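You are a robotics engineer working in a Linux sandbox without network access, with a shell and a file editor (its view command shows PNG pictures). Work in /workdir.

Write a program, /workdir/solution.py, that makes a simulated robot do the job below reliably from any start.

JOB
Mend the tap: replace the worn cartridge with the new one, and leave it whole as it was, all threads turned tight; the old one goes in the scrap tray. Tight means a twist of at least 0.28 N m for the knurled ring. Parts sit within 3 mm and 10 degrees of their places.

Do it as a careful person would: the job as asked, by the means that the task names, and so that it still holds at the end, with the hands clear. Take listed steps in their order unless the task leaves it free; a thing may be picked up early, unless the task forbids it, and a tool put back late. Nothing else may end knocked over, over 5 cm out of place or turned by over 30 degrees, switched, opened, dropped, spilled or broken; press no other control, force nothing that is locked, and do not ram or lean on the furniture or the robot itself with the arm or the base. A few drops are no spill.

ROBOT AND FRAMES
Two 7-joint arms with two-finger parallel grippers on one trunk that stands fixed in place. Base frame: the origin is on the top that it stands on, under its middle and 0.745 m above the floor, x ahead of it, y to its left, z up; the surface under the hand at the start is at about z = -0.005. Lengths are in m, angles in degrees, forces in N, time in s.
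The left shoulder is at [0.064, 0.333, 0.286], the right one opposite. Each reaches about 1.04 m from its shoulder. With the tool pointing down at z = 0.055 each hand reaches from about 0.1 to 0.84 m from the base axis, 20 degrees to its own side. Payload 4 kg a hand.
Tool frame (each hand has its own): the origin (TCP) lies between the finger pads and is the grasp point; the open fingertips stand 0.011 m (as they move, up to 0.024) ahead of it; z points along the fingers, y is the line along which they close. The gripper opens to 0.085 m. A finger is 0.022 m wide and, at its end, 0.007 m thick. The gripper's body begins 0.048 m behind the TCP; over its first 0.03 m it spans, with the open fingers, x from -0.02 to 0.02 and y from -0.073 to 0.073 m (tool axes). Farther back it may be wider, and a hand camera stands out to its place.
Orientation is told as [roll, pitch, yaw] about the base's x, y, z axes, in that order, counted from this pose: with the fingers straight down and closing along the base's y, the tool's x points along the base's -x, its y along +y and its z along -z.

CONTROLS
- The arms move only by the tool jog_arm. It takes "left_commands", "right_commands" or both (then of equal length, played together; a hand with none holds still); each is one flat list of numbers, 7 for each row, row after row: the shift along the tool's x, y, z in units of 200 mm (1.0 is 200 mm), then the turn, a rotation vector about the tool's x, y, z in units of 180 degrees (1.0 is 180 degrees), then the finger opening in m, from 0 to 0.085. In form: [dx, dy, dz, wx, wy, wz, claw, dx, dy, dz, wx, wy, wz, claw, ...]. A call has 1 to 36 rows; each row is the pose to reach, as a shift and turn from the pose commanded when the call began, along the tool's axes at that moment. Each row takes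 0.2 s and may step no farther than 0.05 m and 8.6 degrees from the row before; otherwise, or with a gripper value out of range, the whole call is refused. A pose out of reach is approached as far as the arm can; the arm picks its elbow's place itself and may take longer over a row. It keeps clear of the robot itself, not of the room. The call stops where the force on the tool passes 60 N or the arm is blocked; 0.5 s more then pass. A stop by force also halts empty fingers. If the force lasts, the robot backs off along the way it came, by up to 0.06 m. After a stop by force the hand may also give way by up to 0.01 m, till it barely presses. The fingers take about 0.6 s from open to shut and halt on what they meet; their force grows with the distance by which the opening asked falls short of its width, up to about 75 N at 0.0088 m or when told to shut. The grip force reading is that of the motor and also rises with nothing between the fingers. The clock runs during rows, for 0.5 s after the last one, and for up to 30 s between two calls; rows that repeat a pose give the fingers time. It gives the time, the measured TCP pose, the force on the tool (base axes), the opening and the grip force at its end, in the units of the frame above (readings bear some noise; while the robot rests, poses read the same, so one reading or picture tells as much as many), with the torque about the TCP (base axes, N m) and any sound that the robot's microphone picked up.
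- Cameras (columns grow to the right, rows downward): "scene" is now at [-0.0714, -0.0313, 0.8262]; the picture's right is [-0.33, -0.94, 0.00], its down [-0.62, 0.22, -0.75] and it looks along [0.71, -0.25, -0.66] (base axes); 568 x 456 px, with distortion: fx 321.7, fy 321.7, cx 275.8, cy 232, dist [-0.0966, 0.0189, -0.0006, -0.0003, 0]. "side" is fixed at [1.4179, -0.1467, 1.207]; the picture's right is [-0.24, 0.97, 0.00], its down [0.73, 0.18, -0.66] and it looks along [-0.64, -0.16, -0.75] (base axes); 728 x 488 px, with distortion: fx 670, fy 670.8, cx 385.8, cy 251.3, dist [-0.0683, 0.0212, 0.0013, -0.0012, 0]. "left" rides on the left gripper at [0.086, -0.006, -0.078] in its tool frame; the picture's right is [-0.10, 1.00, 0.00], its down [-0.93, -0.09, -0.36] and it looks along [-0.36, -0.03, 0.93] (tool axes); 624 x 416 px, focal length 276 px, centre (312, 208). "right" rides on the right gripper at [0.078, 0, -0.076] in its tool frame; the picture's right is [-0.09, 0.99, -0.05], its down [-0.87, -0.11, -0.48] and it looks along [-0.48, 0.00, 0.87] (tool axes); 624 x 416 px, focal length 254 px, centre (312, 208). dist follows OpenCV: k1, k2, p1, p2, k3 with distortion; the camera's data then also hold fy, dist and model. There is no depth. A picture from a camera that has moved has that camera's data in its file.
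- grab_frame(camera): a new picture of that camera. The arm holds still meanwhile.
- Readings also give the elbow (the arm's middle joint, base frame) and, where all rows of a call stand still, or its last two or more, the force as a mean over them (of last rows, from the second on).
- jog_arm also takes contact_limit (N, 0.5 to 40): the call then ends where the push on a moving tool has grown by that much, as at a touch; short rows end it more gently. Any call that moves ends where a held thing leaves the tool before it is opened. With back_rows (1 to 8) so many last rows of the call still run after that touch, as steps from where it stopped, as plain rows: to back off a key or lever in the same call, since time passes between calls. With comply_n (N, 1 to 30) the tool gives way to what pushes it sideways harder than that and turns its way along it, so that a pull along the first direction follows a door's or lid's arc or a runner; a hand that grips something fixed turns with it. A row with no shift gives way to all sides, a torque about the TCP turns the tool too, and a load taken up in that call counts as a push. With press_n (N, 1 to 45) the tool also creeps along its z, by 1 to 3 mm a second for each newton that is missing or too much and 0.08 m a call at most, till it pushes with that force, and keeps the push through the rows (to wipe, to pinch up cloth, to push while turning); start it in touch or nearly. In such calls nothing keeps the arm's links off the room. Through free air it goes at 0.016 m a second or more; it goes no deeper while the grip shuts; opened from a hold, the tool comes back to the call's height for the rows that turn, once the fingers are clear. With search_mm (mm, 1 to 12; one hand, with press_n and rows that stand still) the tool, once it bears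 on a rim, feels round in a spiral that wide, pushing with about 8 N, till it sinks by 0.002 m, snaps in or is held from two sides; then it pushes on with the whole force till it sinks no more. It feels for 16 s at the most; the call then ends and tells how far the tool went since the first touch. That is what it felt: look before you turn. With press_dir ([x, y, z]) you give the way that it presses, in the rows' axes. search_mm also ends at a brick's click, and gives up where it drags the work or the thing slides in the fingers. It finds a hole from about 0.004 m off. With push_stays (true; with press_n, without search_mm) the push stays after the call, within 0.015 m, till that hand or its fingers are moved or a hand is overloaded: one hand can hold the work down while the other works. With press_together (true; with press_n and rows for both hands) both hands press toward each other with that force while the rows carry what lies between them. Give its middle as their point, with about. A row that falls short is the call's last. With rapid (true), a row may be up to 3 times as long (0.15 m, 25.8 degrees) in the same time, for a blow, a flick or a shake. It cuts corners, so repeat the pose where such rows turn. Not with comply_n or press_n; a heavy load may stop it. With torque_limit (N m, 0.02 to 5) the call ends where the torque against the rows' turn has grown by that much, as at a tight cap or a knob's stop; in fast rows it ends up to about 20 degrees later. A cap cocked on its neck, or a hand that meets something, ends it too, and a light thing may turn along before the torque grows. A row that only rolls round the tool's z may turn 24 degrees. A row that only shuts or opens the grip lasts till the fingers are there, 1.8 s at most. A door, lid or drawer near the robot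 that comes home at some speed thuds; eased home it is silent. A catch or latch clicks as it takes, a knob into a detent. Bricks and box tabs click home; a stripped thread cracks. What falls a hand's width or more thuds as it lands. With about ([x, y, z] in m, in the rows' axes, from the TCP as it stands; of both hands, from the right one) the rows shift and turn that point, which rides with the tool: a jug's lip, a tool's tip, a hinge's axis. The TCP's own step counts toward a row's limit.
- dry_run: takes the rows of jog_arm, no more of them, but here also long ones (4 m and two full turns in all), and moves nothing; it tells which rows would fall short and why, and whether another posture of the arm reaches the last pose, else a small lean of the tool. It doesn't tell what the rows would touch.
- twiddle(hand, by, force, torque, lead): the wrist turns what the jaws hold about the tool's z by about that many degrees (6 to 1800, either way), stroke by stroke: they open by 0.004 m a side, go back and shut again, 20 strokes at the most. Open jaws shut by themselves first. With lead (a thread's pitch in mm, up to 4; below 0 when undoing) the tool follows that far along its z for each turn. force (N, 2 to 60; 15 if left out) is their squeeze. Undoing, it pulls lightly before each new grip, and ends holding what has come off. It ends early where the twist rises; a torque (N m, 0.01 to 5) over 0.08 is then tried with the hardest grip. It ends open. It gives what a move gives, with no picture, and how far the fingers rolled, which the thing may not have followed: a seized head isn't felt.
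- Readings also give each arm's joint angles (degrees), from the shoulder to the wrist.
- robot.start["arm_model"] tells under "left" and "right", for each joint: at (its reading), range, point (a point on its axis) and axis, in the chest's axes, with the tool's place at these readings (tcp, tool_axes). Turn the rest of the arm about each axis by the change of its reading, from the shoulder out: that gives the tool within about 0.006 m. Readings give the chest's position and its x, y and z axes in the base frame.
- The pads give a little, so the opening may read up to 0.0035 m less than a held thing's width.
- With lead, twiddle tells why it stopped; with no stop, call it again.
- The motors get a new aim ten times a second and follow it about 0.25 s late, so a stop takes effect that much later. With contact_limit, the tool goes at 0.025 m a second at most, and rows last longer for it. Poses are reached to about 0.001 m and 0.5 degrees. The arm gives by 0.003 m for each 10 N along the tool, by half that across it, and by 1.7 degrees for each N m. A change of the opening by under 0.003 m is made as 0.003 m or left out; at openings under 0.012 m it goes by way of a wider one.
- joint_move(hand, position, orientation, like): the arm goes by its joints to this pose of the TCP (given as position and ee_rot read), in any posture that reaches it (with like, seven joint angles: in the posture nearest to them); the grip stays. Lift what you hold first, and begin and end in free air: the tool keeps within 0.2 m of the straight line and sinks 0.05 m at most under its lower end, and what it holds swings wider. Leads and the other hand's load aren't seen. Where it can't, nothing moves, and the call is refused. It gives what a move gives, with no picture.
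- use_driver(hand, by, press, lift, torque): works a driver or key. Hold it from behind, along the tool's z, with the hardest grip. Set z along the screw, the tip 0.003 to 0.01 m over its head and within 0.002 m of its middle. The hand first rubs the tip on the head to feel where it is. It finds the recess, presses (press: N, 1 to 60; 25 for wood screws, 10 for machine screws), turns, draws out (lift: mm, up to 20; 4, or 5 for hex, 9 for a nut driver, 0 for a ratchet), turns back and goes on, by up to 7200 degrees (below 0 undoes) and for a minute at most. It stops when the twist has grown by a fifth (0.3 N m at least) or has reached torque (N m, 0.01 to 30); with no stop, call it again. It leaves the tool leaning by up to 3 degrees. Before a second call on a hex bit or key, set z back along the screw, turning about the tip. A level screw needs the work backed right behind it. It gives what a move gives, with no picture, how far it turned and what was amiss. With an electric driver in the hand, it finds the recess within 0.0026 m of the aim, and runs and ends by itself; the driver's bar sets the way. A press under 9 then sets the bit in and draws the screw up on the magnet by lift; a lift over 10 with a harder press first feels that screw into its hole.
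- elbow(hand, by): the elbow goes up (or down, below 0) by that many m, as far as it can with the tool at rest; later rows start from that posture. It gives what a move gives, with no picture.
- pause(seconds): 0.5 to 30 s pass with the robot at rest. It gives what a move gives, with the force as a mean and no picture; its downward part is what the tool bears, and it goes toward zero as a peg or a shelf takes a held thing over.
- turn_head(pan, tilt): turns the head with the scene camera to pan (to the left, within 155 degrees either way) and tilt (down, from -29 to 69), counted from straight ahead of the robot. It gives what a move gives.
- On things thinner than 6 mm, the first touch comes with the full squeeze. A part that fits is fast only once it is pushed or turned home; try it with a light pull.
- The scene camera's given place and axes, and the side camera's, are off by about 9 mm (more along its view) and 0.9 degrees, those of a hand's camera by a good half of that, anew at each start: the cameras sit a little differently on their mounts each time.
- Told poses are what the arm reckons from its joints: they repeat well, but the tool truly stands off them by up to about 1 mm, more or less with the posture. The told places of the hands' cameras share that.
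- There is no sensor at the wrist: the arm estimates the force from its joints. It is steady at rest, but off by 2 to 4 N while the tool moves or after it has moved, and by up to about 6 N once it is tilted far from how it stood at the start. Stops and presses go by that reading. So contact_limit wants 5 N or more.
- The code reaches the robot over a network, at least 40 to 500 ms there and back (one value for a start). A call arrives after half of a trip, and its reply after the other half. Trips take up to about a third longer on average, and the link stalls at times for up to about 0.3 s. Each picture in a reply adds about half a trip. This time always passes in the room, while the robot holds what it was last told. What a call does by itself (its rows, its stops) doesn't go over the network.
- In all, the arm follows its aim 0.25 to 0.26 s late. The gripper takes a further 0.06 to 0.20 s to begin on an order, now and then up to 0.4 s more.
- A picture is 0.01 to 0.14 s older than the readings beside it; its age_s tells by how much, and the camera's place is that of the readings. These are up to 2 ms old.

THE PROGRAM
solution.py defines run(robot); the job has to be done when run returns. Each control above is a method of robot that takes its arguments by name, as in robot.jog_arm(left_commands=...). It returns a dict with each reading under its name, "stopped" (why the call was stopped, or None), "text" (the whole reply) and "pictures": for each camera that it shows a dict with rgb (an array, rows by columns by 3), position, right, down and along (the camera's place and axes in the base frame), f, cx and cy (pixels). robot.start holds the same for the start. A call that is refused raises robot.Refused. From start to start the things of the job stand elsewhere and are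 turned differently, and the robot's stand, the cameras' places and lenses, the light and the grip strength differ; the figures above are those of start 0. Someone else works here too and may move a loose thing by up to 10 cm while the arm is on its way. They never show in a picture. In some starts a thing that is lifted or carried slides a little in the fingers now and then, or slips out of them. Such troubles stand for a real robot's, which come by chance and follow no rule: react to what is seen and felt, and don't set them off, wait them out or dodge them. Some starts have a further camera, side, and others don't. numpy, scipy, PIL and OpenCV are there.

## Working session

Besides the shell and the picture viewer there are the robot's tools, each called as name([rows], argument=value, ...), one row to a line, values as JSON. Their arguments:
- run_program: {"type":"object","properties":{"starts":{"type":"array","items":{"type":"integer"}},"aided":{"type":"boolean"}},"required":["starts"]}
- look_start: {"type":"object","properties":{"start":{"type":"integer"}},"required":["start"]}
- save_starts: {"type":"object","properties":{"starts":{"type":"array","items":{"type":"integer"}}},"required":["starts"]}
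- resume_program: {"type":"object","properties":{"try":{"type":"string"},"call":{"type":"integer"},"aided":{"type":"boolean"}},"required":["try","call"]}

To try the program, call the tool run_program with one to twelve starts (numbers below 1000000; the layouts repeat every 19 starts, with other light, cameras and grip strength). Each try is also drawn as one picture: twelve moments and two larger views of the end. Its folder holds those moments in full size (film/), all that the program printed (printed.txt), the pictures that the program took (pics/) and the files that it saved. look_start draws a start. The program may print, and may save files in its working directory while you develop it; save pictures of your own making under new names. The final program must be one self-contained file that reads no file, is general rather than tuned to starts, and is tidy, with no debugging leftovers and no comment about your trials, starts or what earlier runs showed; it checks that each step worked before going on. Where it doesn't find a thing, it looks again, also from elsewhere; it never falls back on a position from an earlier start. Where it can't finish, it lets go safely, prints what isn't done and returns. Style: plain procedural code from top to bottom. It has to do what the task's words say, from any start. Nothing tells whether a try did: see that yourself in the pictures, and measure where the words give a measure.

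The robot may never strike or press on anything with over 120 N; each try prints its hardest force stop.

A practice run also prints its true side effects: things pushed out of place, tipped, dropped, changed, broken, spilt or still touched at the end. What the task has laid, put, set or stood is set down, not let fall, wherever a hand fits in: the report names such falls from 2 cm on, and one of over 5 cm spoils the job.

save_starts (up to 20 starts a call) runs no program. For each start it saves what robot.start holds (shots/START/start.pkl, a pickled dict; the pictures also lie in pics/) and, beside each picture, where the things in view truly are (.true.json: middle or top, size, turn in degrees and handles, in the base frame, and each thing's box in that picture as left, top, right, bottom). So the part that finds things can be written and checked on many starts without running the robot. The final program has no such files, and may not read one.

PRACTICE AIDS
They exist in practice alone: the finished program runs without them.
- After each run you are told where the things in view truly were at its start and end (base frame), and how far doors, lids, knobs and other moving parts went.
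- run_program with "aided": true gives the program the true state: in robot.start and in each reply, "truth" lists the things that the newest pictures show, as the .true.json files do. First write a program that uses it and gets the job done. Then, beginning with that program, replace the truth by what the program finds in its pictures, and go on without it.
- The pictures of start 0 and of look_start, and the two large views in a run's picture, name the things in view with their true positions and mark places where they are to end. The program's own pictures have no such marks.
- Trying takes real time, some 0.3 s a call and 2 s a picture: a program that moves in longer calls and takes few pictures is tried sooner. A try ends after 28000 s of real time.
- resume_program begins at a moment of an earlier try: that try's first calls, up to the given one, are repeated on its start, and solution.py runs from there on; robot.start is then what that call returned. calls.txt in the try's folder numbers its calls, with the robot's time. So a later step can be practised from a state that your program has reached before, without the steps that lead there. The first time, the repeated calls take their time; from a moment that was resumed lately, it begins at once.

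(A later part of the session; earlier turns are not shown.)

```bash
cd /workdir && sed -n 1,520p src/job.py
```

```text
# ---------------------------------------------------------------- looking about

def headroom(job, *places):
    """The height at which the hand and its load are clear of the tap and the leaflet at all of these places."""
    gaps = apart(np.array(places)[:, None], job.leaflet)
    return np.max(job.leaflet[:, 2] + 0.15 - gaps, initial=job.tap.floor + CLEAR_OF_TAP)


def rise(job, *places):
    """Go straight up till the hand and its load are clear of things, here and at these other places."""
    arm = job.arm
    high = at(arm.aim[0], headroom(job, arm.aim[0], *places))
    if arm.aim[0][2] < high[2] - 0.01:
        move(arm, high, lean=lean_to_reach(arm, high, lean=yaw_and_lean(arm.aim[1])[1]), step=0.02)


def travel(job, place, yaw=None, lean=None):
    """Rise, then cross to a place above the things."""
    arm, way = job.arm, np.linspace(job.arm.aim[0], place, 20)
    rise(job, *way)
    if apart(place, arm.aim[0]) > 0.1:
        raise_elbow(arm)
    if headroom(job, *way) > place[2] + 0.01:
        move(arm, at(place, headroom(job, *way)), yaw)
    move(arm, place, yaw, lean, rest=1)
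    raise_elbow(arm)


def hover(job, place, yaw=None, lean=None):
    travel(job, at(place, headroom(job, place)), yaw, lean)


def look(job):
    """A picture from the working hand, with the hand itself masked out."""
    arm = job.arm
    view = make_view(arm.robot.grab_frame(camera=arm.hand)["pictures"][arm.hand], job.fix)
    place, frame = pose(arm)
    view.clear = clear_of(view, [place + hull @ frame.T for hull in hand_hulls(width(arm))], 10)
    return view


def look_down_on(job, place, height=0.3, angle=0):
    """A picture with the hand's camera straight above a place and the wrist near this angle, as reach allows."""
    arm = job.arm
    reach = np.clip(apart(place, shoulder(arm)), 0.28, 0.9)
    eye = at(shoulder(arm)[:2] + reach * heading(outward(arm, place)), job.tap.floor + height)
    squint, choices = np.degrees(np.arccos(arm.gaze[2])), [(-np.inf, wrist_yaw(arm, eye), UPRIGHT)]
    for tried in range(-130, 131, 10):
        yaw = wrist_yaw(arm, eye, tried)
        with suppress(Trouble):
            lean = lean_to_reach(arm, eye, yaw, arm.eye, lean_toward(yaw + 180, max(0, squint - 20)))
            askance = np.degrees(np.arccos(DOWN @ tool_axes(yaw, lean) @ arm.gaze * 0.9999))
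            choices.append((-100 * max(askance, 26) - abs(tried - angle), yaw, lean))
    _, yaw, lean = max(choices, key=MERIT)
    tcp = eye - tool_axes(yaw, lean) @ arm.eye
    tcp[2] = max(tcp[2], headroom(job, tcp))
    travel(job, tcp, yaw, lean_to_reach(arm, tcp, lean=lean))
    return look(job)


def without(job, view, hulls=()):
    """A picture with the tap's body and these other things masked out, and with its cues read."""
    return read_cues(altered(view, clear=clear_of(view, [*tap_hulls(job.tap)[:2], *hulls], 2)), job.mat)


def standing(job, name, thing):
    """The middle and the axes of a part that stands on the mat."""
    return at(thing.place, level(job.tap, PARTS[name].height / 2)), turn([0, 0, thing.yaw or 0])


def spot(job, view, name, near, reach):
    """Where a picture shows the tray or a part standing on the mat, or None."""
    tap, view = job.tap, without(job, view)
    if name == "tray":
        return find_tray(view, near, reach, tap.floor)
    if name in ("lever", "dome"):
        hub, yaw, score = find_lever(view, near, reach, tap.floor, tap.scale)
        if name == "lever":
            return SimpleNamespace(place=hub, yaw=yaw) if score > 0.22 else None
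        if score > 0.22:
            view.cues["edge"] *= clear_of(view, [placed(circle(22, 22), hub, tap.floor, 0, tap.scale)], 1)[..., None]
    place, score = find_round(view, name, near, reach, tap.floor, tap.scale)
    yaw = find_rib(view, place, tap.floor, tap.scale) if name == "new cartridge" else 0
    thing = SimpleNamespace(place=place, yaw=yaw)
    return thing if score > 0.42 and has_colour([view], name, *standing(job, name, thing), tap.scale) else None


def locate(job, name):
    """Find a standing thing from straight above: first where it was last known to be, then all over the mat."""
    places = list(on_tap(job.tap, box((0, 150), (-210, 210, 0), [0]))[:, :2])
    if known := job.loose.pop(name, None):
        places = [known.place] * 2 + sorted(places, key=lambda place: apart(place, known.place))
    for tried, place in enumerate(places):
        for angle in ((0, 40, -40), (-50, 20, 60))[tried % 2]:
            view = look_down_on(job, place, angle=angle)
            thing = spot(job, view, name, place, 0.15)
            if thing is None:
                break
            if known and name == "dome":        # it looks the same all round, so its turn is remembered
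                thing.yaw = known.yaw
            if apart(thing.place, place) < 0.02 and thing.yaw is not None:
                job.loose[name] = thing
                return thing
            place = thing.place
    raise Trouble(f"the {name} is not to be found")


def still_there(job, name, thing, slack):
    """Look from just above a part, and tell whether it stands upright within slack of where it is thought to."""
    middle, axes = standing(job, name, thing)
    middles = grid(middle, 0.02, 0.001, middle[2]).reshape(-1, 3)
    view = softened(without(job, look(job)), 1.3)
    scores = pose_scores([view], name, middles, np.tile(axes, (len(middles), 1, 1)), job.tap)
    return scores.max() > 0.035 and apart(middles[scores.argmax()], middle) < slack


def work_yaw(job, way=0):
    """The yaw over the tap that has the camera look from this side of the spout, as far as the wrist allows."""
    angle = wrist_angle(job.arm, job.tap.place, job.tap.yaw + 180) + way
    return wrist_yaw(job.arm, job.tap.place, np.clip(angle, -135, 135))


def search_tap(job):
    """Look for the slab from high above where it is thought to be, and around there."""
    for u, v in ((70, 0), (70, 120), (70, -120), (190, 0)):
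        view = look_down_on(job, on_tap(job.tap, [u, v, 0]), 0.42, (0, 70, -70)[job.attempt % 3])
        score, place, yaw = search_slab(view, job.tap.place, 0.25, job.tap.floor, job.tap.yaw + np.arange(-60, 61, 3))
        if score > 0.35:
            job.tap.place, job.tap.yaw = place, yaw
            return view
    raise Trouble("the tap is not to be found")


def follow_tap(job):
    """Hover over the column and see where the tap stands now; it is loose and shifts as it is worked on."""
    for _ in range(4):
        hover(job, job.tap.place, work_yaw(job), UPRIGHT)
        seen = track_slab(look(job), job.tap)
        if seen is None:
            job.tap = track_slab(search_tap(job), job.tap, (16, 5)) or job.tap
            continue
        job.tap.place, job.tap.yaw = seen.place + job.felt_offset, seen.yaw
        if apart(job.tap.place, position(job.arm)) < 0.005:
            return
    raise Trouble("the tap is not seen well enough")


def glance(job):
    """A picture from the head. On later tries the arms go aside and the head looks about."""
    robot = job.arm.robot
    if not job.attempt:
        return make_view(robot.start["pictures"]["scene"])
    for arm in (job.arm, job.helper):
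        swing(arm, 90 * arm.side)
    ask(job.arm, "turn_head", pan=(35, 0, -35)[job.attempt % 3], tilt=50)
    return make_view(robot.grab_frame(camera="scene")["pictures"]["scene"])


def choose_hand(job):
    """Give the work to the arm that reaches it best, and put the other one aside."""
    def strain(arm):
        reach = apart(shoulder(arm), job.tap.place)
        others = [apart(shoulder(arm), thing.place) for thing in job.loose.values()]
        return reach + 10 * max(abs(reach - 0.45) - 0.15, 0) + sum(max(abs(d - 0.48) - 0.2, 0) for d in others)

    job.arm, job.helper = sorted((job.arm, job.helper), key=strain)
    swing(job.helper, 90 * job.helper.side)
    swing(job.arm, outward(job.arm, job.tap.place))


def find_tap(job):
    """Spot the tap with the head and make sure of it with a hand. A find that isn't borne out is passed over once."""
    view = glance(job)
    view.clear, job.doubted = clear_of(view, job.doubted, 0), []
    score, place, yaw = search_slab(view, WORK_MIDDLE, WORK_RADIUS, job.tap.floor, np.arange(-90, 90, 10))
    if score < 0.28:
        raise Trouble("the tap is not in sight")
    job.tap.place, job.tap.yaw = place, bearing(place) + wrap(yaw - bearing(place), 180)
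    job.doubted, job.mat = [on_tap(job.tap, slab_outline()[0])], around_slab(job.tap)
    job.loose = {name: thing for name in ("tray", "new cartridge") if (thing := spot(job, view, name, place, 0.36))}
    choose_hand(job)
    search_tap(job)


def sound(job, place, z, margin, opening=SHUT):
    """Touch a top that is within margin of the height z with the fingertips, and tell its height."""
    arm, tip = job.arm, tip_length(opening)
    grip(arm, opening)
    move(arm, at(place, z + tip + margin), lean=UPRIGHT, rest=1)
    if not touch_down(arm, z + tip - margin):
        raise Trouble("the fingertips met nothing where a top should be")
    ease(arm)
    return position(arm)[2] - tip


def survey(job):
    """Measure the tap, and the hand's camera by it; map the mat and find what stands on it."""
    arm = job.arm
    views = [search_tap(job)]
    views += [look_down_on(job, on_tap(job.tap, [110, v, 0]), 0.36) for v in (150, -150)]
    for angle, height in ((-110, 0.27), (110, CLEAR_OF_TAP), (0, CLEAR_OF_TAP)):
        yaw = wrist_yaw(arm, job.tap.place, angle)
        travel(job, on_tap(job.tap, [37, 0, 0]) + at(0.025 * heading(yaw), height), yaw)
        views.append(look(job))
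    job.tap, job.fix, agreement = calibrate(views, job.tap, job.fix)
    if agreement < 40 or abs(job.tap.scale - 1) > 0.2:
        raise Trouble("the pictures of the tap don't agree")
    hub = PARTS["lever"].seat + PARTS["lever"].height
    hover(job, job.tap.place, work_yaw(job), UPRIGHT)
    touches = [(hub, sound(job, job.tap.place, level(job.tap, hub), 0.025))]
    job.tap, job.fix, _ = calibrate(views, job.tap, job.fix, touches)
    job.mat, job.room = find_mat([read_cues(view, around_slab(job.tap)) for view in views], job.tap)
    job.leaflet = find_leaflet([without(job, view) for view in views[:3]], job.tap)
    for name, view in product(("tray", "new cartridge"), views[2:0:-1]):
        if thing := spot(job, view, name, view.place, 0.22):
            job.loose[name] = thing
    locate(job, "tray")
    bare = free_place(job, "ring")
    hover(job, bare)
    touches.append((0, sound(job, bare, job.tap.floor, 0.012)))
    job.tap, job.fix, _ = calibrate(views, job.tap, job.fix, touches)
    job.first_views = [without(job, view, tap_hulls(job.tap)[2:]) for view in views[:3]]


# ---------------------------------------------------------------- making room

def outline(job, name, thing):
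    """Convex groups of points on a loose thing."""
    if name != "tray":
        return [body_points(job.tap, name, *standing(job, name, thing))]
    u, v = (np.linspace(-side / 2, side / 2, 17) * 1000 for side in thing.sides)
    walls = [wall for end in (0, -1) for wall in (box(u, [v[end]], (0, 21)), box([u[end]], v, (0, 21)))]
    return [placed(wall, thing.place, job.tap.floor, thing.yaw, 1.0) for wall in walls]


def obstacles(job, but=None, above=0.003):
    """Points all over the tap, the leaflet and the loose things but one, from this height up."""
    slab = box(np.linspace(SLAB_BACK, SLAB_FRONT, 21), np.linspace(-SLAB_SIDE, SLAB_SIDE, 26), [SLAB_TOP])
    column = np.vstack([circle(29, 36, 24), circle(24, 135, 24), circle(6, 152)])
    tops = [on_tap(job.tap, points) for points in (slab, column)]
    tops += [points for item in job.loose.items() if item[0] != but for points in outline(job, *item)]
    spout = on_tap(job.tap, box(range(30, 150, 8), (-13, 0, 13), (70, 91, 112)))
    points = np.vstack([spout, job.leaflet] + [np.vstack(tops) + depth * DOWN for depth in np.arange(0, 0.16, 0.008)])
    return points[points[:, 2] > job.tap.floor + above]


def free_place(job, name):
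    """A bare place on the mat, in easy reach and with room for the hand, where a part can wait."""
    places = job.mat[job.room > 0.025][::3] if len(job.mat) else []
    if not len(places):
        raise Trouble("there is no room on the mat")
    rims = places[:, None, :2] + placed(corners(name), [0, 0], 0, job.tap.yaw, job.tap.scale)[:, :2]
    others = np.vstack([obstacles(job)] + [at(thing.place, job.tap.floor) for thing in job.loose.values()])
    off_mat, nearest = cKDTree(job.mat[:, :2]).query(rims)
    edge = (job.room[nearest] - off_mat).min(1)
    gap = cKDTree(np.unique(others[:, :2], axis=0)).query(rims)[0].min(1)
    tall = cKDTree(others[others[:, 2] > job.tap.floor + 0.06, :2]).query(places[:, :2])[0]
    reach = apart(places, shoulder(job.arm))
    wants = [3 * (0.015 - edge), 0.3 * (0.04 - edge), 3 * (0.03 - gap), 0.055 - gap, 2 * (0.13 - tall),
             10 * (abs(reach - 0.48) - 0.19), abs(reach - 0.48) - 0.12]
    return places[(np.maximum(wants, 0).sum(0) + 0.1 * apart(places, job.tap.place)).argmin(), :2]


def grip_yaws(job, name, thing):
    """The yaws at which an upright hand can squeeze a part on the mat; two, square to each other, centre it."""
    arm, part = job.arm, PARTS[name]
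    things, tcp, angles = obstacles(job, name), grip_place(job, part, thing.place, 0), np.arange(-155, 156, 5)
    if not in_reach(arm, tcp + [0, 0, 0.03], FINGERS_DOWN):
        return []
    room = [min(clearance(things, open_for(job, part), tcp, tool_axes(wrist_yaw(arm, tcp, angle))), 0.02)
            for angle in angles]
    choices = [(-np.inf, [])]
    for offset in np.arange(0, 360, part.period):
        last = wrist_angle(arm, tcp, thing.yaw + offset)
        at_tap = wrist_angle(arm, job.tap.place, job.tap.yaw + offset) if name != "ring" else 0
        for first in (last,) if name == "lever" else (last, last - 90, last + 90):
            wrist = max(abs(first), abs(last), abs(at_tap))
            least = np.interp(np.linspace(first, last, 10), angles, room).min()
            if wrist < 155 and least > 0.001:
                merit = least - 0.00005 * wrist + (0.02 if first != last and least > 0.005 else 0)
                choices.append((merit, [last] if first == last else [first, last]))
    return [wrist_yaw(arm, tcp, angle) for angle in max(choices)[1]]


def access(job, things, grasp, middle, axes):
    """How well the hand gets at a part in this pose: its room to come and to shut, less for a strained wrist."""
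    place, frame = hand_pose(grasp, middle, axes)
    way = [place - back * frame[:, 2] for back in (0, 0.03, 0.06)]
    way += [way[2] - up * DOWN for up in (0.05, 0.1, 0.16)]
    near = things[apart(things, place) < 0.3]
    room = min([0.01] + [clearance(near, grasp.width + PLAY, passed, frame) for passed in way if len(near)])
    if len(near):       # what the fingers would pinch along with the part is worse than what they may graze
        room = min(room, 3 * clearance(near, grasp.width, place, frame))
    wound = abs(wrist_angle(job.arm, place, yaw_and_lean(frame)[0])) + slant(frame)
    return room - 0.00002 * wound - 0.003 * max(wound - 155, wrist_bend(job.arm, way[2], frame) - 112, 0)


# ---------------------------------------------------------------- handling parts

def open_for(job, part):
    return max(part.width * job.tap.scale / 1000 + PLAY, 0.028)


def grip_place(job, part, place, foot):
    """Where the TCP is when it holds a part from above whose foot is at this height over the mat."""
    return at(place, level(job.tap, foot + part.grip) + tip_length(part.width * job.tap.scale / 1000))


def hand_pose(grasp, middle, axes):
    """A grasp tells the hand's pose in the part's own frame, counted from the part's middle."""
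    return middle + axes @ grasp.place, axes @ grasp.frame


def come_over(job, part, tcp, yaw):
    """Stand with the fingertips just above a part that is to be held at tcp."""
    move(job.arm, tcp + [0, 0, (part.height - part.grip + 14) / 1000], yaw, UPRIGHT, step=0.025, rest=1)


def squeeze(job, part, tcp, yaw):
    """Sink round a part with care and shut the fingers; tells whether the part is between them."""
    if touch_down(job.arm, tcp[2]):
        raise Trouble("the fingers came down on something")
    move_exactly(job.arm, tcp, yaw)
    widths = np.array([part.width] + [across for _, across in part.waists]) * job.tap.scale / 1000
    return abs(grip(job.arm, SHUT) - widths).min() < 0.004


def hold(job, name, yaw):
    """Note that the fingers hold a part from above, turned by this yaw against it."""
    place = grip_place(job, PARTS[name], [0, 0], -PARTS[name].height / 2) - [0, 0, job.tap.floor]
    job.arm.held = SimpleNamespace(name=name, width=width(job.arm), place=place, frame=tool_axes(yaw))


def resting_pose(job, foot):
    """The best pose of the hand for its load to rest at this place, on whichever face is nearest to being down."""
    arm, tap, grasp = job.arm, job.tap, job.arm.held
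    things, choices = obstacles(job, above=foot[2] - tap.floor + 0.003), []
    held_yaw, held_lean = yaw_and_lean(grasp.frame)
    held_lean = held_lean * np.clip(wrap(slant(grasp.frame), 90), -25, 25) / max(slant(grasp.frame), 1)
    for turned in range(-180, 180, 6):
        yaw, wanted = tap.yaw + turned + held_yaw, turn([0, 0, tap.yaw + turned]) @ held_lean
        lean = lean_to_reach(arm, foot + [0, 0, 0.045], yaw, -grasp.place @ grasp.frame, wanted)
        axes = tool_axes(yaw, lean) @ grasp.frame.T
        middle = foot + DOWN * body_points(tap, grasp.name, np.zeros(3), axes)[:, 2].min()
        amiss = 0.001 * np.linalg.norm(lean - wanted) + 0.0005 * abs(turned) * (grasp.name == "lever")
        choices.append((access(job, things, grasp, middle, axes) - amiss, hand_pose(grasp, middle, axes)))
    return max(choices, key=MERIT)[1]


def set_down(job, foot):
    """Lower the held part till it rests at this place, and tell how much higher than expected that was."""
    tcp, frame = resting_pose(job, foot)
    yaw, lean = yaw_and_lean(frame)
    hover(job, tcp, yaw)
    move(job.arm, tcp + [0, 0, 0.022], yaw, lean, step=0.025, rest=1)
    if not touch_down(job.arm, foot[2]):
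        raise Trouble(f"the {job.arm.held.name} found nothing to rest on")
    ease(job.arm)
    return position(job.arm)[2] - tcp[2]


def park(job):
    """Stand the held part on the mat; the lever lies as it did on the tap."""
    arm, grasp, room = job.arm, job.arm.held, job.room
    place = free_place(job, grasp.name)
    job.room = room * (apart(job.mat, place) > 0.03)        # if this fails, the next try goes elsewhere
    set_down(job, at(place, job.tap.floor))
    job.room = room
    thing = SimpleNamespace(place=place, yaw=bearing((arm.aim[1] @ grasp.frame.T)[:, 0]))
    let_go(arm)
    if not still_there(job, grasp.name, thing, 0.012):
        raise Trouble(f"the {grasp.name} does not stand where it was put")
    job.loose[grasp.name] = thing


def fetch(job, name):
    """Pick a part off the mat, upright and centred between the fingers. One that stands awkwardly is moved first."""
    arm, part = job.arm, PARTS[name]
    for _ in range(4):
        rise(job)
        arm.opening = WIDE
        thing = locate(job, name)
        tcp, yaws = grip_place(job, part, thing.place, 0), grip_yaws(job, name, thing)
        del job.loose[name]
        if not yaws:
            stand_up(job, name, *standing(job, name, thing))
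            continue
        hover(job, tcp, yaws[0])
        arm.opening = min(part.size / 1000 + 0.03, WIDE)
        come_over(job, part, tcp, yaws[0])
        if still_there(job, name, thing, 0.005):
            break
        job.loose[name] = thing
    else:
        del job.loose[name]
        raise Trouble(f"the {name} does not stand where it was seen")
    for yaw in yaws:
        grip(arm, open_for(job, part))
        if not squeeze(job, part, tcp, yaw):
            raise Trouble(f"the fingers missed the {name}")
    hold(job, name, yaws[-1] - thing.yaw)
    shift(arm, 0.02, 0.005)


# ---------------------------------------------------------------- parts that have fallen

def examine(job, name, place, views, known):
    """Look at a place from all round, and tell how surely the part lies there, with its middle and its axes."""
    way, views = outward(job.arm, place), list(views)
    for offset in (0.13 * heading(way + 90), 0.1 * heading(way), 0.13 * heading(way - 90), 0):
        with suppress(Trouble):
            views.append(without(job, look_down_on(job, place + offset), known))
    score, middle, axes = find_pose(views, name, place, job.tap)
    if name != "new cartridge":     # the others were on the tap at first: what showed here then is something else
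        before = [softened(view, 0.5) for view in job.first_views]
        score -= max(pose_scores(before, name, middle[None], axes[None], job.tap)[0] + 0.05, 0)
    return score * has_colour(views, name, middle, axes, job.tap.scale), middle, axes


def find_fallen(job, name):
    """Look all over and around the mat for a part that lies anyhow, and tell its middle and its axes."""
    rise(job)
    job.arm.opening = WIDE
    for other in sorted(set(job.loose) - {"worn cartridge"}):       # it may have knocked them aside
        with suppress(Trouble):
            locate(job, other)
    follow_tap(job)
    known = slab_lines(job.tap) + [points for item in job.loose.items() for points in outline(job, *item)]
    views = [without(job, look_down_on(job, place, 0.36, (0, 0, -70, 70)[job.attempt % 4]), known)
             for place in on_tap(job.tap, box([110], (-180, 0, 180), [0]))]
    fits = []
    for rank, place in enumerate(likely_places(views, job.first_views, job.tap, job.mat)):
        score, middle, axes = examine(job, name, place, views, known)
        fits.append((score * 0.9 ** rank, middle, axes))
        if fits[-1][0] > (0.13 if job.attempt < 2 else 0.18):
            break
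    score, middle, axes = max(fits, key=MERIT)
    if score < 0.085:
        raise Trouble(f"the {name} is not to be found")
    return middle, axes


def grasps(tap, name, pitches, depths, endwise=False):
    """Ways to hold a part: coming at these angles from its top, with the fingertips so many mm past its waist."""
    waists = [(across, [0, 0, z], turn([0, 0, a])) for z, across in PARTS[name].waists for a in range(0, 360, 15)]
    if name == "lever":
        waists += [(20, handle_points([62], [0], [0])[0], turn([0, 0, a])) for a in (0, 180)]
    if endwise:
        waists += [(PARTS[name].height, middle_of(name), turn([a, 0, 0])) for a in (-90, 90)]
    body = body_points(tap, name, np.zeros(3), np.eye(3))
    for (across, waist, axes), pitch, depth in product(waists, pitches, depths):
        opening, frame = across * tap.scale / 1000, axes @ turn([0, pitch, 0]) @ FINGERS_DOWN
        place = (waist - middle_of(name)) * tap.scale / 1000 + frame[:, 2] * (depth / 1000 - tip_length(opening))
        if all(clearance(body, opening + more, place, frame) > 0 for more in (0.002, PLAY)):
            yield SimpleNamespace(name=name, width=opening, place=place, frame=frame, depth=depth)


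def best_grasps(job, name, middle, axes):
    """The best ways to take a part in this pose, with their merits: roomy, deep, steep, and best from its top."""
    ground = body_points(job.tap, name, middle, axes)[:, 2].min()
    things, choices = obstacles(job, above=ground - job.tap.floor + 0.003), []
    for grasp in grasps(job.tap, name, range(0, 360, 15), (9, 5, 1.5), "cartridge" in name):
        place, frame = hand_pose(grasp, middle, axes)
        if slant(frame) < 50 and all(in_reach(job.arm, place - back * frame[:, 2], frame) for back in (0, 0.06)):
            low = max(ground + 0.0012 - place[2] - (hand_points(grasp.width) @ frame[2]).min(), 0)
            merit = 0.0003 * grasp.depth - 0.0001 * slant(frame) + 0.005 * (slant(grasp.frame) < 35) - 3 * low
            merit -= 0.003 * (grasp.width > 0.06)       # endwise is for a cartridge that lies along a wall
            merit -= 0.005 * sum(np.linalg.norm(twist_between(frame, failed)) < 40 for failed in job.failed_ways)
            choices.append((merit + access(job, things, grasp, middle, axes), grasp))
    kinds = {(grasp.width, grasp.depth, round(slant(grasp.frame))): (merit, grasp)
             for merit, grasp in sorted(choices, key=MERIT) if merit > -0.015}
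    if not kinds:
        raise Trouble(f"the hand can't get at the {name}")
    return sorted(kinds.values(), key=MERIT, reverse=True)[:16]


def take(arm, grasp, place):
    """Go gently along the fingers to a place, and shut them on a part."""
    way = arm.aim[1][:, 2]
    blocked = creep(arm, way, place) and way @ (place - position(arm)) > 0.004
    slide(arm, way * (way @ (position(arm) - arm.aim[0])), 0.005)
    if blocked or abs(grip(arm, SHUT) - grasp.width) > 0.004:
        grip(arm, grasp.width + PLAY)
        slide(arm, -0.06 * way, 0.015)
        raise Trouble(f"the fingers missed the {grasp.name}")
    arm.held = altered(grasp, width=width(arm))


def pick_up(job, grasp, middle, axes):
    """Come down gently on a part in this pose and lift it. If that fails, the next try prefers another way."""
    arm = job.arm
    place, frame = hand_pose(grasp, middle, axes)
    back, (yaw, lean) = place - 0.06 * frame[:, 2], yaw_and_lean(frame)
    high = at(back, headroom(job, back))
    job.failed_ways.append(frame)
    travel(job, high, yaw, lean_to_reach(arm, high, lean=lean))
    arm.opening = min(grasp.width + PLAY, WIDE)
    move(arm, back, yaw, lean, contact_limit=15)
    move_exactly(arm, back, yaw, lean)
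    take(arm, grasp, place)
    job.failed_ways.clear()
    slide(arm, back - place, 0.006)


def meeting_axes(giver, first, second):
    """How a part is turned as it changes hands: the two lean alike toward each other, across the chest."""
    ways = [first.frame[:, 2], second.frame[:, 2]]
    half = np.degrees(np.arccos(np.clip(ways[0] @ ways[1], -1, 1))) / 2
    wanted = [turn([-side * half, 0, 0]) @ DOWN for side in (giver.side, -giver.side)]
    cameras = first.frame[:, 0] + 1.1 * second.frame[:, 0]
    return Rotation.align_vectors(wanted + [[1, 0, 0]], ways + [cameras], [1, 1, 0.005])[0].as_matrix()


def hands_gap(giver, first, second):
    """The least room between two hands that come to and leave these grasps; below 0 if the wrists can't do it."""
    if first.frame[:, 2] @ second.frame[:, 2] > 0.3:
        return -1
    ahead = meeting_axes(giver, first, second)[0]
```

```bash
cd /workdir && ls runs/060_start249 runs/060_start249/film && ls runs/060_start249/pics | grep png | head -90 | tr '\n' ' ' && head -130 runs/060_start249/calls.txt | cut -c1-140
```

```text
runs/060_start249:
calls.txt
film
film.png
pics
printed.txt
solution.py

runs/060_start249/film:
00_0s.png
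01_45s.png
02_91s.png
03_132s.png
04_185s.png
05_261s.png
06_388s.png
07_552s.png
08_797s.png
09_945s.png
10_1113s.png
11_1256s.png
000_left.png 000_right.png 000_scene.png 000_side.png 012_left.png 014_left.png 017_left.png 019_left.png 022_left.png 026_left.png 028_left.png 040_left.png 052_left.png 108_left.png 111_left.png 128_left.png 141_left.png 143_left.png 145_left.png 148_left.png 150_left.png 152_left.png 154_left.png 156_left.png 159_left.png 161_left.png 163_left.png 166_left.png 168_left.png 170_left.png 172_left.png 175_left.png 177_left.png 180_left.png 185_left.png 189_left.png 191_left.png 193_left.png 195_left.png 198_left.png 200_left.png 203_left.png 206_left.png 209_left.png 211_left.png 213_left.png 215_left.png 220_left.png 232_left.png 234_left.png 236_left.png 238_left.png 241_left.png 243_left.png 246_left.png 248_left.png 250_left.png 252_left.png 254_left.png 257_left.png 259_left.png 261_left.png 263_left.png 266_left.png 269_left.png 271_left.png 273_left.png 275_left.png 277_left.png 279_left.png 282_left.png 284_left.png 286_left.png 289_left.png 292_left.png 295_left.png 297_left.png 299_left.png 301_left.png 304_left.png 316_left.png 318_left.png 320_left.png 322_left.png 324_left.png 326_left.png 329_left.png 331_left.png 333_left.png 335_left.png 1 5.2 s jog_arm
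2 13.2 s joint_move
3 16.2 s joint_move
4 19.2 s joint_move
5 20.7 s jog_arm
6 29.3 s joint_move
7 31.4 s jog_arm
8 31.7 s grab_frame
9 33.9 s jog_arm
10 34.2 s grab_frame
11 37.2 s jog_arm
12 37.5 s grab_frame
13 40.7 s jog_arm
14 41.0 s grab_frame
15 45.2 s jog_arm
16 45.6 s grab_frame
17 50.2 s jog_arm
18 53.6 s jog_arm
19 53.9 s grab_frame
20 58.1 s jog_arm
21 58.5 s grab_frame
22 61.5 s jog_arm
23 63.1 s jog_arm
24 64.3 s jog_arm
25 68.2 s jog_arm
26 69.3 s jog_arm
27 70.3 s jog_arm
28 76.1 s jog_arm
29 80.2 s jog_arm
30 80.5 s grab_frame
31 85.2 s jog_arm
32 86.2 s jog_arm
33 88.7 s jog_arm
34 90.9 s jog_arm
35 92.0 s jog_arm
36 93.0 s jog_arm
37 96.3 s jog_arm
38 100.1 s jog_arm
39 100.4 s grab_frame
40 102.1 s jog_arm
41 103.5 s jog_arm
42 107.1 s jog_arm
43 108.8 s jog_arm
44 110.4 s jog_arm
45 112.0 s jog_arm
46 114.2 s jog_arm
47 116.4 s jog_arm
48 117.4 s jog_arm
49 119.5 s jog_arm
50 120.6 s jog_arm
51 122.5 s jog_arm
52 123.5 s jog_arm
53 124.5 s jog_arm
54 126.9 s jog_arm
55 129.7 s joint_move
56 132.4 s joint_move
57 136.4 s jog_arm
58 137.5 s elbow
59 140.1 s jog_arm
60 141.3 s elbow
61 143.9 s jog_arm
62 145.7 s jog_arm
63 146.8 s jog_arm
64 148.6 s jog_arm
65 150.1 s jog_arm
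66 154.1 s jog_arm
67 155.1 s jog_arm
68 156.8 s jog_arm
69 157.8 s jog_arm
70 159.6 s jog_arm
71 162.4 s jog_arm
72 165.1 s jog_arm
73 166.2 s jog_arm
74 170.8 s joint_move
75 173.6 s joint_move
76 175.2 s jog_arm
77 177.6 s jog_arm
78 180.3 s jog_arm
79 183.4 s jog_arm
80 184.5 s jog_arm
81 185.6 s jog_arm
82 186.8 s jog_arm
83 188.2 s jog_arm
84 188.6 s grab_frame
85 191.8 s jog_arm
86 194.2 s jog_arm
87 194.5 s grab_frame
88 198.2 s jog_arm
89 199.8 s jog_arm
90 203.2 s jog_arm
91 204.8 s jog_arm
92 206.8 s jog_arm
93 209.0 s jog_arm
94 211.9 s jog_arm
95 213.7 s jog_arm
96 218.2 s jog_arm
97 218.8 s jog_arm
98 219.9 s jog_arm
99 221.1 s jog_arm
100 223.4 s jog_arm
101 223.7 s grab_frame
102 227.3 s jog_arm
103 228.7 s jog_arm
104 234.2 s jog_arm
105 235.8 s jog_arm
106 237.7 s jog_arm
107 239.0 s jog_arm
108 240.4 s jog_arm
109 241.8 s jog_arm
110 246.3 s jog_arm
111 248.1 s jog_arm
112 248.5 s grab_frame
113 252.6 s jog_arm
114 252.9 s grab_frame
115 256.8 s jog_arm
116 257.2 s grab_frame
117 261.4 s jog_arm
118 261.7 s grab_frame
119 264.6 s jog_arm
120 264.9 s grab_frame
121 267.3 s jog_arm
122 267.7 s grab_frame
123 270.3 s jog_arm
124 270.6 s grab_frame
125 272.8 s jog_arm
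126 273.2 s grab_frame
127 275.4 s jog_arm
128 275.7 s grab_frame
129 278.0 s jog_arm
130 278.3 s grab_frame
```

```bash
cd /workdir && sed -n 520,995p src/job.py
```

```text
    ahead = meeting_axes(giver, first, second)[0]
    gap = 0.01 if min(ahead @ first.frame[:, 0], ahead @ second.frame[:, 0]) > -0.4 else -1
    for still, moving in ((first, second), (second, first)):
        points = still.place + hand_points(still.width) @ still.frame.T
        for more, back in ((0, 0), (PLAY, 0), (PLAY, 0.025)):
            if gap > 0:
                place = moving.place - back * moving.frame[:, 2]
                gap = min(gap, clearance(points, moving.width + more, place, moving.frame))
    return gap


def plan_relay(job, first):
    """Grasps by which the other hand and then this one take a part over so that it ends held from its top.

    They are told after the room that they leave the hands. There are none where none are needed or none will do.
    """
    if slant(first.frame) < 35:
        return (0.01,)
    seconds = [(hands_gap(job.arm, first, second), second)
               for second in grasps(job.tap, first.name, range(90, 271, 15), [6])]
    seconds = sorted(seconds, key=MERIT, reverse=True)[:40]
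    plans = [(min(gap, hands_gap(job.helper, second, third)), second, third)
             for (gap, second), third in product(seconds, grasps(job.tap, first.name, [0], [5])) if gap > 0]
    return max([(-0.02,)] + [plan for plan in plans if plan[0] > 0.001], key=MERIT)


def hand_over(giver, taker, grasp):
    """Pass a part from hand to hand, high in front of the chest."""
    axes = meeting_axes(giver, giver.held, grasp)
    stages = (giver, giver.held, 0.1), (taker, grasp, 0.1), (giver, giver.held, 0), (taker, grasp, 0.06)
    for arm, wish, back in stages:
        place, frame = hand_pose(wish, MEETING, axes)
        taker.opening = grasp.width + PLAY
        move_exactly(arm, place - back * frame[:, 2], *yaw_and_lean(frame))
    take(taker, grasp, place)
    let_go(giver, 0.1)
    slide(taker, -0.1 * frame[:, 2], 0.015)


def turn_over(job, second, third):
    """Pass the held part to the other hand and back. If it is left in that hand, that sets it down."""
    arm, helper = job.arm, job.helper
    rise(job)
    swing(arm, 0)
    try:
        swing(helper, 0)
        hand_over(arm, helper, second)
        hand_over(helper, arm, third)
    finally:
        for each in (arm, helper):
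            with suppress(Trouble):
                move(each, high_place(each, 0), 180, UPRIGHT)
        if helper.held:
            with suppress(Trouble):
                swing(arm, 90 * arm.side)
                swing(helper, outward(helper, job.tap.place))
                park(altered(job, arm=helper))
        swing(helper, 90 * helper.side)
        swing(arm, outward(arm, job.tap.place))


def stand_up(job, name, middle, axes):
    """Take a part that lies anyhow, turn it over if need be, and stand it in a good place."""
    plans = [(merit, grasp, *plan_relay(job, grasp)) for merit, grasp in best_grasps(job, name, middle, axes)]
    _, grasp, _, *relay = max(plans, key=lambda plan: plan[0] + min(plan[2], 0.006))
    pick_up(job, grasp, middle, axes)
    if relay:
        turn_over(job, *relay)
    park(job)


# ---------------------------------------------------------------- taking the tap apart

def helper_side(job):
    """1 if the other arm is on the tap's left, -1 if on its right."""
    return np.sign(heading(job.tap.yaw + 90) @ (shoulder(job.helper) - shoulder(job.arm))[:2])


def hold_tap_down(job):
    """Press the other hand's fingertips on the slab beside the column, leaning away from the working hand."""
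    helper, tap, side = job.helper, job.tap, helper_side(job)
    tips, tip = on_tap(tap, [0, 52 * side, SLAB_TOP]), [0, 0, tip_length(SHUT)]
    place, frame = pose(job.arm)
    things, worker = obstacles(job, above=0.06), place + hand_points(width(job.arm)) @ frame.T
    choices = []
    for degrees, yaw in product((20, 26, 32), wrist_yaw(helper, tips, np.arange(-135, 136, 15))):
        lean = lean_to_reach(helper, tips, yaw, tip, lean_toward(tap.yaw - 90 * side, degrees))
        axes = tool_axes(yaw, lean)
        tcp = tips - axes @ tip
        room = min(2 * clearance(things, SHUT, tcp, axes), clearance(worker, SHUT, tcp, axes), 0.05)
        choices.append((room - 0.0002 * degrees, tcp, yaw, lean))
    _, tcp, yaw, lean = max(choices, key=MERIT)
    aside = at(heading(tap.yaw + 90 * side), 0)
    helper.opening = SHUT
    swing(helper, outward(helper, tips) + 45 * helper.side)
    job.way_back = [helper.aim[0]]
    for place in (at(tcp + 0.09 * aside, 0.38), tcp + 0.09 * aside + [0, 0, 0.08]):
        move(helper, place, yaw, lean_to_reach(helper, place, yaw, lean=lean))
        ask(helper, "elbow", hand=helper.hand, by=0.3)
        helper.aim = pose(helper)
        job.way_back.append(place)
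    move(helper, tcp + [0, 0, 0.012], yaw, lean, step=0.015, rest=1)
    job.way_back.append(helper.aim[0])
    free = push(helper)
    if not touch_down(helper, tcp[2] - 0.01):
        raise Trouble("the other hand did not meet the slab")
    press(helper, free + 38)


def release_tap(job):
    """Take the other hand back the way it came."""
    helper = job.helper
    if not job.way_back:
        return
    stand(helper)
    if push(helper) > 10:       # a stop of the working hand may have taken this push off already
        ease(helper)
    helper.aim = pose(helper)
    while job.way_back:
        place, (yaw, lean) = job.way_back.pop(), yaw_and_lean(helper.aim[1])
        with suppress(Trouble):
            move(helper, place, yaw, lean_to_reach(helper, place, yaw, lean=lean if job.way_back else UPRIGHT))
    swing(helper, 90 * helper.side)


def draw_out(job, name):
    """Draw the held part off the tap. If it sits so tight that the loose tap would come along, hold that down."""
    clear = job.arm.aim[0][2] + PARTS[name].travel * job.tap.scale / 1000
    if not lift_lightly(job.arm, clear):
        hold_tap_down(job)
        came = pull(job.arm, clear, 40)
        release_tap(job)
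        if not came:
            raise Trouble(f"the {name} is stuck")


def feel_column(job, tcp):
    """Squeeze the ring from two sides to learn the column's place better than by eye."""
    arm, part, yaw = job.arm, PARTS["ring"], wrist_yaw(job.arm, tcp, 45)
    felt = tcp.copy()
    come_over(job, part, tcp, yaw)
    for yaw in (yaw, yaw - 90):
        if not squeeze(job, part, felt, yaw):
            raise Trouble("the fingers missed the ring")
        stand(arm, 2)
        closing = pose(arm)[1][:, 1]
        felt += closing * (closing @ (position(arm) - felt))
        grip(arm, open_for(job, part))
    follow_tap(job)
    if apart(felt, job.tap.place) < 0.005:
        job.felt_offset, job.tap.place = felt[:2] - job.tap.place, felt[:2]


def turn_back(job, tcp, angle):
    """Open the fingers round the ring and bring the wrist back to this angle for the next stroke."""
    arm = job.arm
    ease(arm)
    grip(arm, open_for(job, PARTS["ring"]))
    back = -arm.side * arm.reply[arm.hand + "_joint angles"][6] - angle
    back += wrap(yaw_and_lean(arm.aim[1])[0] - wrist_yaw(arm, tcp, angle) - back)
    if abs(back) > 12:
        roll(arm, np.clip(back, -STROKE, STROKE))
    move(arm, tcp, wrist_yaw(arm, tcp, angle), UPRIGHT, rest=1)


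def lifts_off(job):
    """Try the ring with a light pull, and draw it off the tap if it is free."""
    arm = job.arm
    before, free = position(arm)[2], push(arm)
    for lift in (0.0045, 0.002):
        shift(arm, lift, 0.0025)
        if push(arm) < min(free, 0) - 6:
            break
        if position(arm)[2] > before + 0.003:
            hold(job, "ring", 0)
            return lift_lightly(arm, before + PARTS["ring"].travel / 1000)
    ease(arm)
    return False


def unscrew(job, tcp):
    """Undo the ring, which the fingers are shut on, till it lifts. Pressing keeps the tap still as it breaks loose."""
    arm = job.arm
    press(arm, 22)
    roll(arm, -40, 5, PITCH)
    ease(arm)
    for stroke in range(16):
        if lifts_off(job):
            return
        if stroke:
            turn_back(job, tcp, -STROKE / 2)
            grip(arm, SHUT)
        roll(arm, -STROKE if stroke else 40 - STROKE, lead=PITCH)
    raise Trouble("the ring does not come off")


def reach_round(job, part, tcp, yaw):
    """Bring the fingers round a part on the tap, and tell their yaw.

    A part that has fallen back may sit high and askew; then they try again wider, and at last also crosswise.
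    """
    arm = job.arm
    move(arm, arm.aim[0], yaw, UPRIGHT)
    come_over(job, part, tcp + [0, 0, 0.025 * (job.attempt > 0)], yaw)
    for turned in (0, 90):
        if not touch_down(arm, tcp[2]):
            break
        rise(job)
        arm.opening = part.size / 1000 + 0.03
        yaw -= np.copysign(turned, wrist_angle(arm, tcp, yaw))
        hover(job, tcp, yaw, UPRIGHT)
    return yaw


def take_off(job, name):
    """Take a part off the tap, a cartridge by its neck or however it lies there; tells whether it was still on it."""
    arm, is_cartridge = job.arm, "cartridge" in name
    part = PARTS["worn cartridge" if is_cartridge else name]
    follow_tap(job)
    arm.opening = open_for(job, part)
    if name == "ring" and not job.felt_offset.any():
        feel_column(job, grip_place(job, part, job.tap.place, part.seat))
    tcp = grip_place(job, part, job.tap.place, part.seat)
    yaw = work_yaw(job, -90 * helper_side(job))
    if name == "lever":
        yaw = wrist_yaw(arm, tcp, wrap(wrist_angle(arm, tcp, job.tap.yaw), 180))
    if name == "dome":      # by two of its flats, so that it can't turn in the fingers
        yaw += wrap(job.tap.yaw - yaw, part.period)
    if name == "ring":
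        yaw = wrist_yaw(arm, tcp, -STROKE / 2)
    yaw = reach_round(job, part, tcp, yaw)
    if not (squeeze(job, part, tcp, yaw) or is_cartridge and width(arm) > 0.02):
        let_go(arm)
        return False
    if name != "ring":
        hold(job, name, yaw - job.tap.yaw)
        draw_out(job, name)
    elif not lifts_off(job):
        unscrew(job, tcp)
    return True


def put_aside(job, name):
    """Stand a part on the mat: off the tap or, if it isn't there, from wherever it lies."""
    if name in job.loose:
        return
    if take_off(job, name):
        park(job)
    else:
        stand_up(job, name, *find_fallen(job, name))


def over_tray(job, place):
    """Hover over a place and tell whether the tray is still there."""
    hover(job, place, wrist_yaw(job.arm, place))
    tray = spot(job, look(job), "tray", place, 0.15)
    return tray is not None and apart(tray.place, place) < 0.015


def scrap(job, name):
    """Take the worn cartridge out, or up from where it lies, and set it down in the tray."""
    place = locate(job, "tray").place
    if name in job.loose or not take_off(job, name):
        lying = standing(job, name, job.loose.pop(name)) if name in job.loose else find_fallen(job, name)
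        pick_up(job, best_grasps(job, name, *lying)[0][1], *lying)
    for tried in range(3):
        if tried or not over_tray(job, place):
            place = locate(job, "tray").place
        if set_down(job, at(place, level(job.tap, 4))) < 0.009:
            break
    let_go(job.arm)
    job.loose[name] = SimpleNamespace(place=place, yaw=0)
    if apart(locate(job, "tray").place, place) > 0.025:
        raise Trouble("the tray is not under the worn cartridge")


# ---------------------------------------------------------------- putting it together

def has_entered(arm, home):
    """Whether the held part is in its seat. It may have slid in the fingers, so a hand a little high feels sideways."""
    proud = position(arm)[2] - home[2]
    if not 0.008 < proud < 0.017:
        return proud <= 0.008
    ease(arm)
    way, pushes = arm.aim[1][:, 1], []
    for distance in (0.004, -0.008, 0.004):
        slide(arm, distance * way, 0.002)
        pushes.append(push(arm, way))
    return pushes[0] - pushes[1] > 7


def fit_on(job, name, yaw, newtons):
    """Lower the held part onto the tap, feel for its seat if need be, and press it in."""
    arm, part = job.arm, PARTS[name]
    home = grip_place(job, part, job.tap.place, part.seat)
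    move(arm, at(home, arm.aim[0][2]), yaw, UPRIGHT)
    move_exactly(arm, home + [0, 0, (part.travel + 4) / 1000], yaw)
    for twist in (5, -10, None):
        touch_down(arm, home[2] - 0.008)
        if not has_entered(arm, home):
            ease(arm)
            stand(arm, 5, press_n=12, search_mm=4)
            arm.aim = pose(arm)
            touch_down(arm, home[2] - 0.012)
        press(arm, newtons)
        if has_entered(arm, home):
            return
        ease(arm)
        if twist is None:
            raise Trouble(f"the {name} does not go in")
        shift(arm, 0.004, 0.002)
        if part.period >= 90:
            roll(arm, twist)


def check_seat(job, name):
    """Feel the top of a part on the tap; if it stands proud, press it home."""
    part = PARTS[name]
    top = level(job.tap, part.seat + part.height - THREAD * (name == "ring"))
    opening = 0.029 * job.tap.scale if name in ("ring", "dome") else SHUT
    follow_tap(job)
    proud = sound(job, job.tap.place, top, 0.018, opening) - top
    if proud > 0.0012 and name != "ring":
        press(job.arm, 45)
        ease(job.arm)
        proud = position(job.arm)[2] - tip_length(opening) - top
    shift(job.arm, 0.03, 0.015)
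    if abs(proud) > 0.0022:
        raise Trouble(f"the {name} sits {proud * 1000:.0f} mm off its height")


def tighten(job):
    """Turn the ring on in small steps from a fresh grip, and tell whether it came to hold against a firm twist."""
    arm = job.arm
    free = arm.reply[arm.hand + "_torque"][2]
    grip(arm, SHUT)
    press(arm, 22)
    for _ in range(10):
        roll(arm, 5, 2.5, PITCH)
        twists, lags = [], []
        for _ in range(2):
            stand(arm)
            twists.append(arm.reply[arm.hand + "_torque"][2] - free)
            lags.append(twist_between(pose(arm)[1], arm.aim[1])[2])
        if np.mean(twists) > TIGHT and np.mean(lags) > 1.7 * TIGHT:
            return True
    return False


def screw_down(job):
    """Screw the ring, which lies on its thread between the fingers, down till it is tight."""
    arm, part = job.arm, PARTS["ring"]
    tcp = grip_place(job, part, position(arm), part.seat)
    for _ in range(16):
        stopped = roll(arm, STROKE, lead=PITCH, torque_limit=0.3)
        turn_back(job, tcp, STROKE / 2)
        if stopped:
            if tighten(job):
                return
            turn_back(job, tcp, STROKE / 2)
        grip(arm, SHUT)
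        press(arm, 10)
    raise Trouble("the ring does not come tight")


def put_on(job, name):
    """Fetch a part from the mat, or afresh from the tap if it sat wrong there, and fit it."""
    arm = job.arm
    put_aside(job, name)
    fetch(job, name)
    follow_tap(job)
    if name == "ring":
        fit_on(job, name, wrist_yaw(arm, job.tap.place, STROKE / 2), 10)
        screw_down(job)
    else:
        yaw = job.tap.yaw + yaw_and_lean(arm.held.frame)[0]
        fit_on(job, name, yaw, 42)
    ease(arm)
    if name == "new cartridge":     # feeling for its seat may have turned it
        move(arm, arm.aim[0], yaw, yaw_and_lean(arm.aim[1])[1])
    let_go(arm)
    check_seat(job, name)


def check_tap(job):
    """Take the hand away, and see that the lever points along the spout."""
    tap = job.tap
    job.arm.opening = WIDE
    for angle in (0, 50, -50):
        view = read_cues(look_down_on(job, on_tap(tap, [60, 0, 0]), 0.33, angle), job.mat)
        hub, yaw, score = find_lever(view, tap.place, 0.02, level(tap, PARTS["lever"].seat), tap.scale)
        if score > 0.22 and apart(hub, tap.place) < 0.004 and abs(wrap(yaw - tap.yaw)) < 8:
            return
    raise Trouble("the lever is not seen in its place")


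def check_tray(job):
    """See that the worn cartridge is still in the tray."""
    tray = locate(job, "tray")
    for angle in (0, 50, -50):
        if tray_cover(look_down_on(job, tray.place, angle=angle), tray, job.tap.floor) > 0.07:
            return
    raise Trouble("the tray is empty")


# ---------------------------------------------------------------- the job

def get_clear(job):
    """After trouble: stand what the hand holds on the mat, let go of what is fast, and take both hands away."""
    arm = job.arm
    release_tap(job)
    ease(arm)
    tips = position(arm) + DOWN * tip_length(width(arm))
    on_stem = apart(tips, job.tap.place) < 0.02 and tips[2] < level(job.tap, 152) and width(arm) < 0.03
    if arm.held and on_stem and "cartridge" not in arm.held.name:
        arm.held = None
    if arm.held and lift_lightly(arm, min(arm.aim[0][2] + 0.045, job.tap.floor + CLEAR_OF_TAP)):
        park(job)
    elif arm.opening < WIDE:
        grip(arm, width(arm) + 0.012)
    rise(job)


def give_up(job):
    """Set down what the hand still holds, right where it is."""
    if job.arm.held:
        with suppress(Trouble):
            touch_down(job.arm, job.tap.floor)
            ease(job.arm)
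            let_go(job.arm, 0.08)


STEPS = [
    ("find the tap", find_tap),
    ("measure the tap", survey),
    ("take the lever off", put_aside, "lever"),
    ("take the dome off", put_aside, "dome"),
    ("unscrew the ring", put_aside, "ring"),
    ("put the worn cartridge in the tray", scrap, "worn cartridge"),
    ("put the new cartridge in", put_on, "new cartridge"),
    ("screw the ring tight", put_on, "ring"),
    ("put the dome on", put_on, "dome"),
    ("put the lever on", put_on, "lever"),
    ("leave the tap whole", check_tap),
    ("leave the worn cartridge in the tray", check_tray),
]


def try_step(job, title, step, *arguments):
    """Do a step, beginning it again after trouble, and tell whether it worked."""
    for job.attempt in range(6):
        try:
            if job.arm.held:
                get_clear(job)
            step(job, *arguments)
            return True
        except Trouble as trouble:
            print(f"Trying to {title}: {trouble}.")
        try:
            get_clear(job)
        except Trouble as trouble:
            print(f"Trying to get clear: {trouble}.")
    return False


def run(robot):
    job = SimpleNamespace(arm=make_arm(robot, "left"), helper=make_arm(robot, "right"),
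                          tap=SimpleNamespace(place=WORK_MIDDLE, yaw=0.0, floor=0.0, scale=1.0),
                          fix=np.zeros(6), felt_offset=np.zeros(2), leaflet=np.zeros((0, 3)), loose={},
                          doubted=[], way_back=[], failed_ways=[])
    for done, step in enumerate(STEPS):
        if not try_step(job, *step):
            give_up(job)
            print("Not done: " + "; ".join(title for title, *_ in STEPS[done:]) + ".")
            return
    print("The tap is mended, and the worn cartridge is in the tray.")
```

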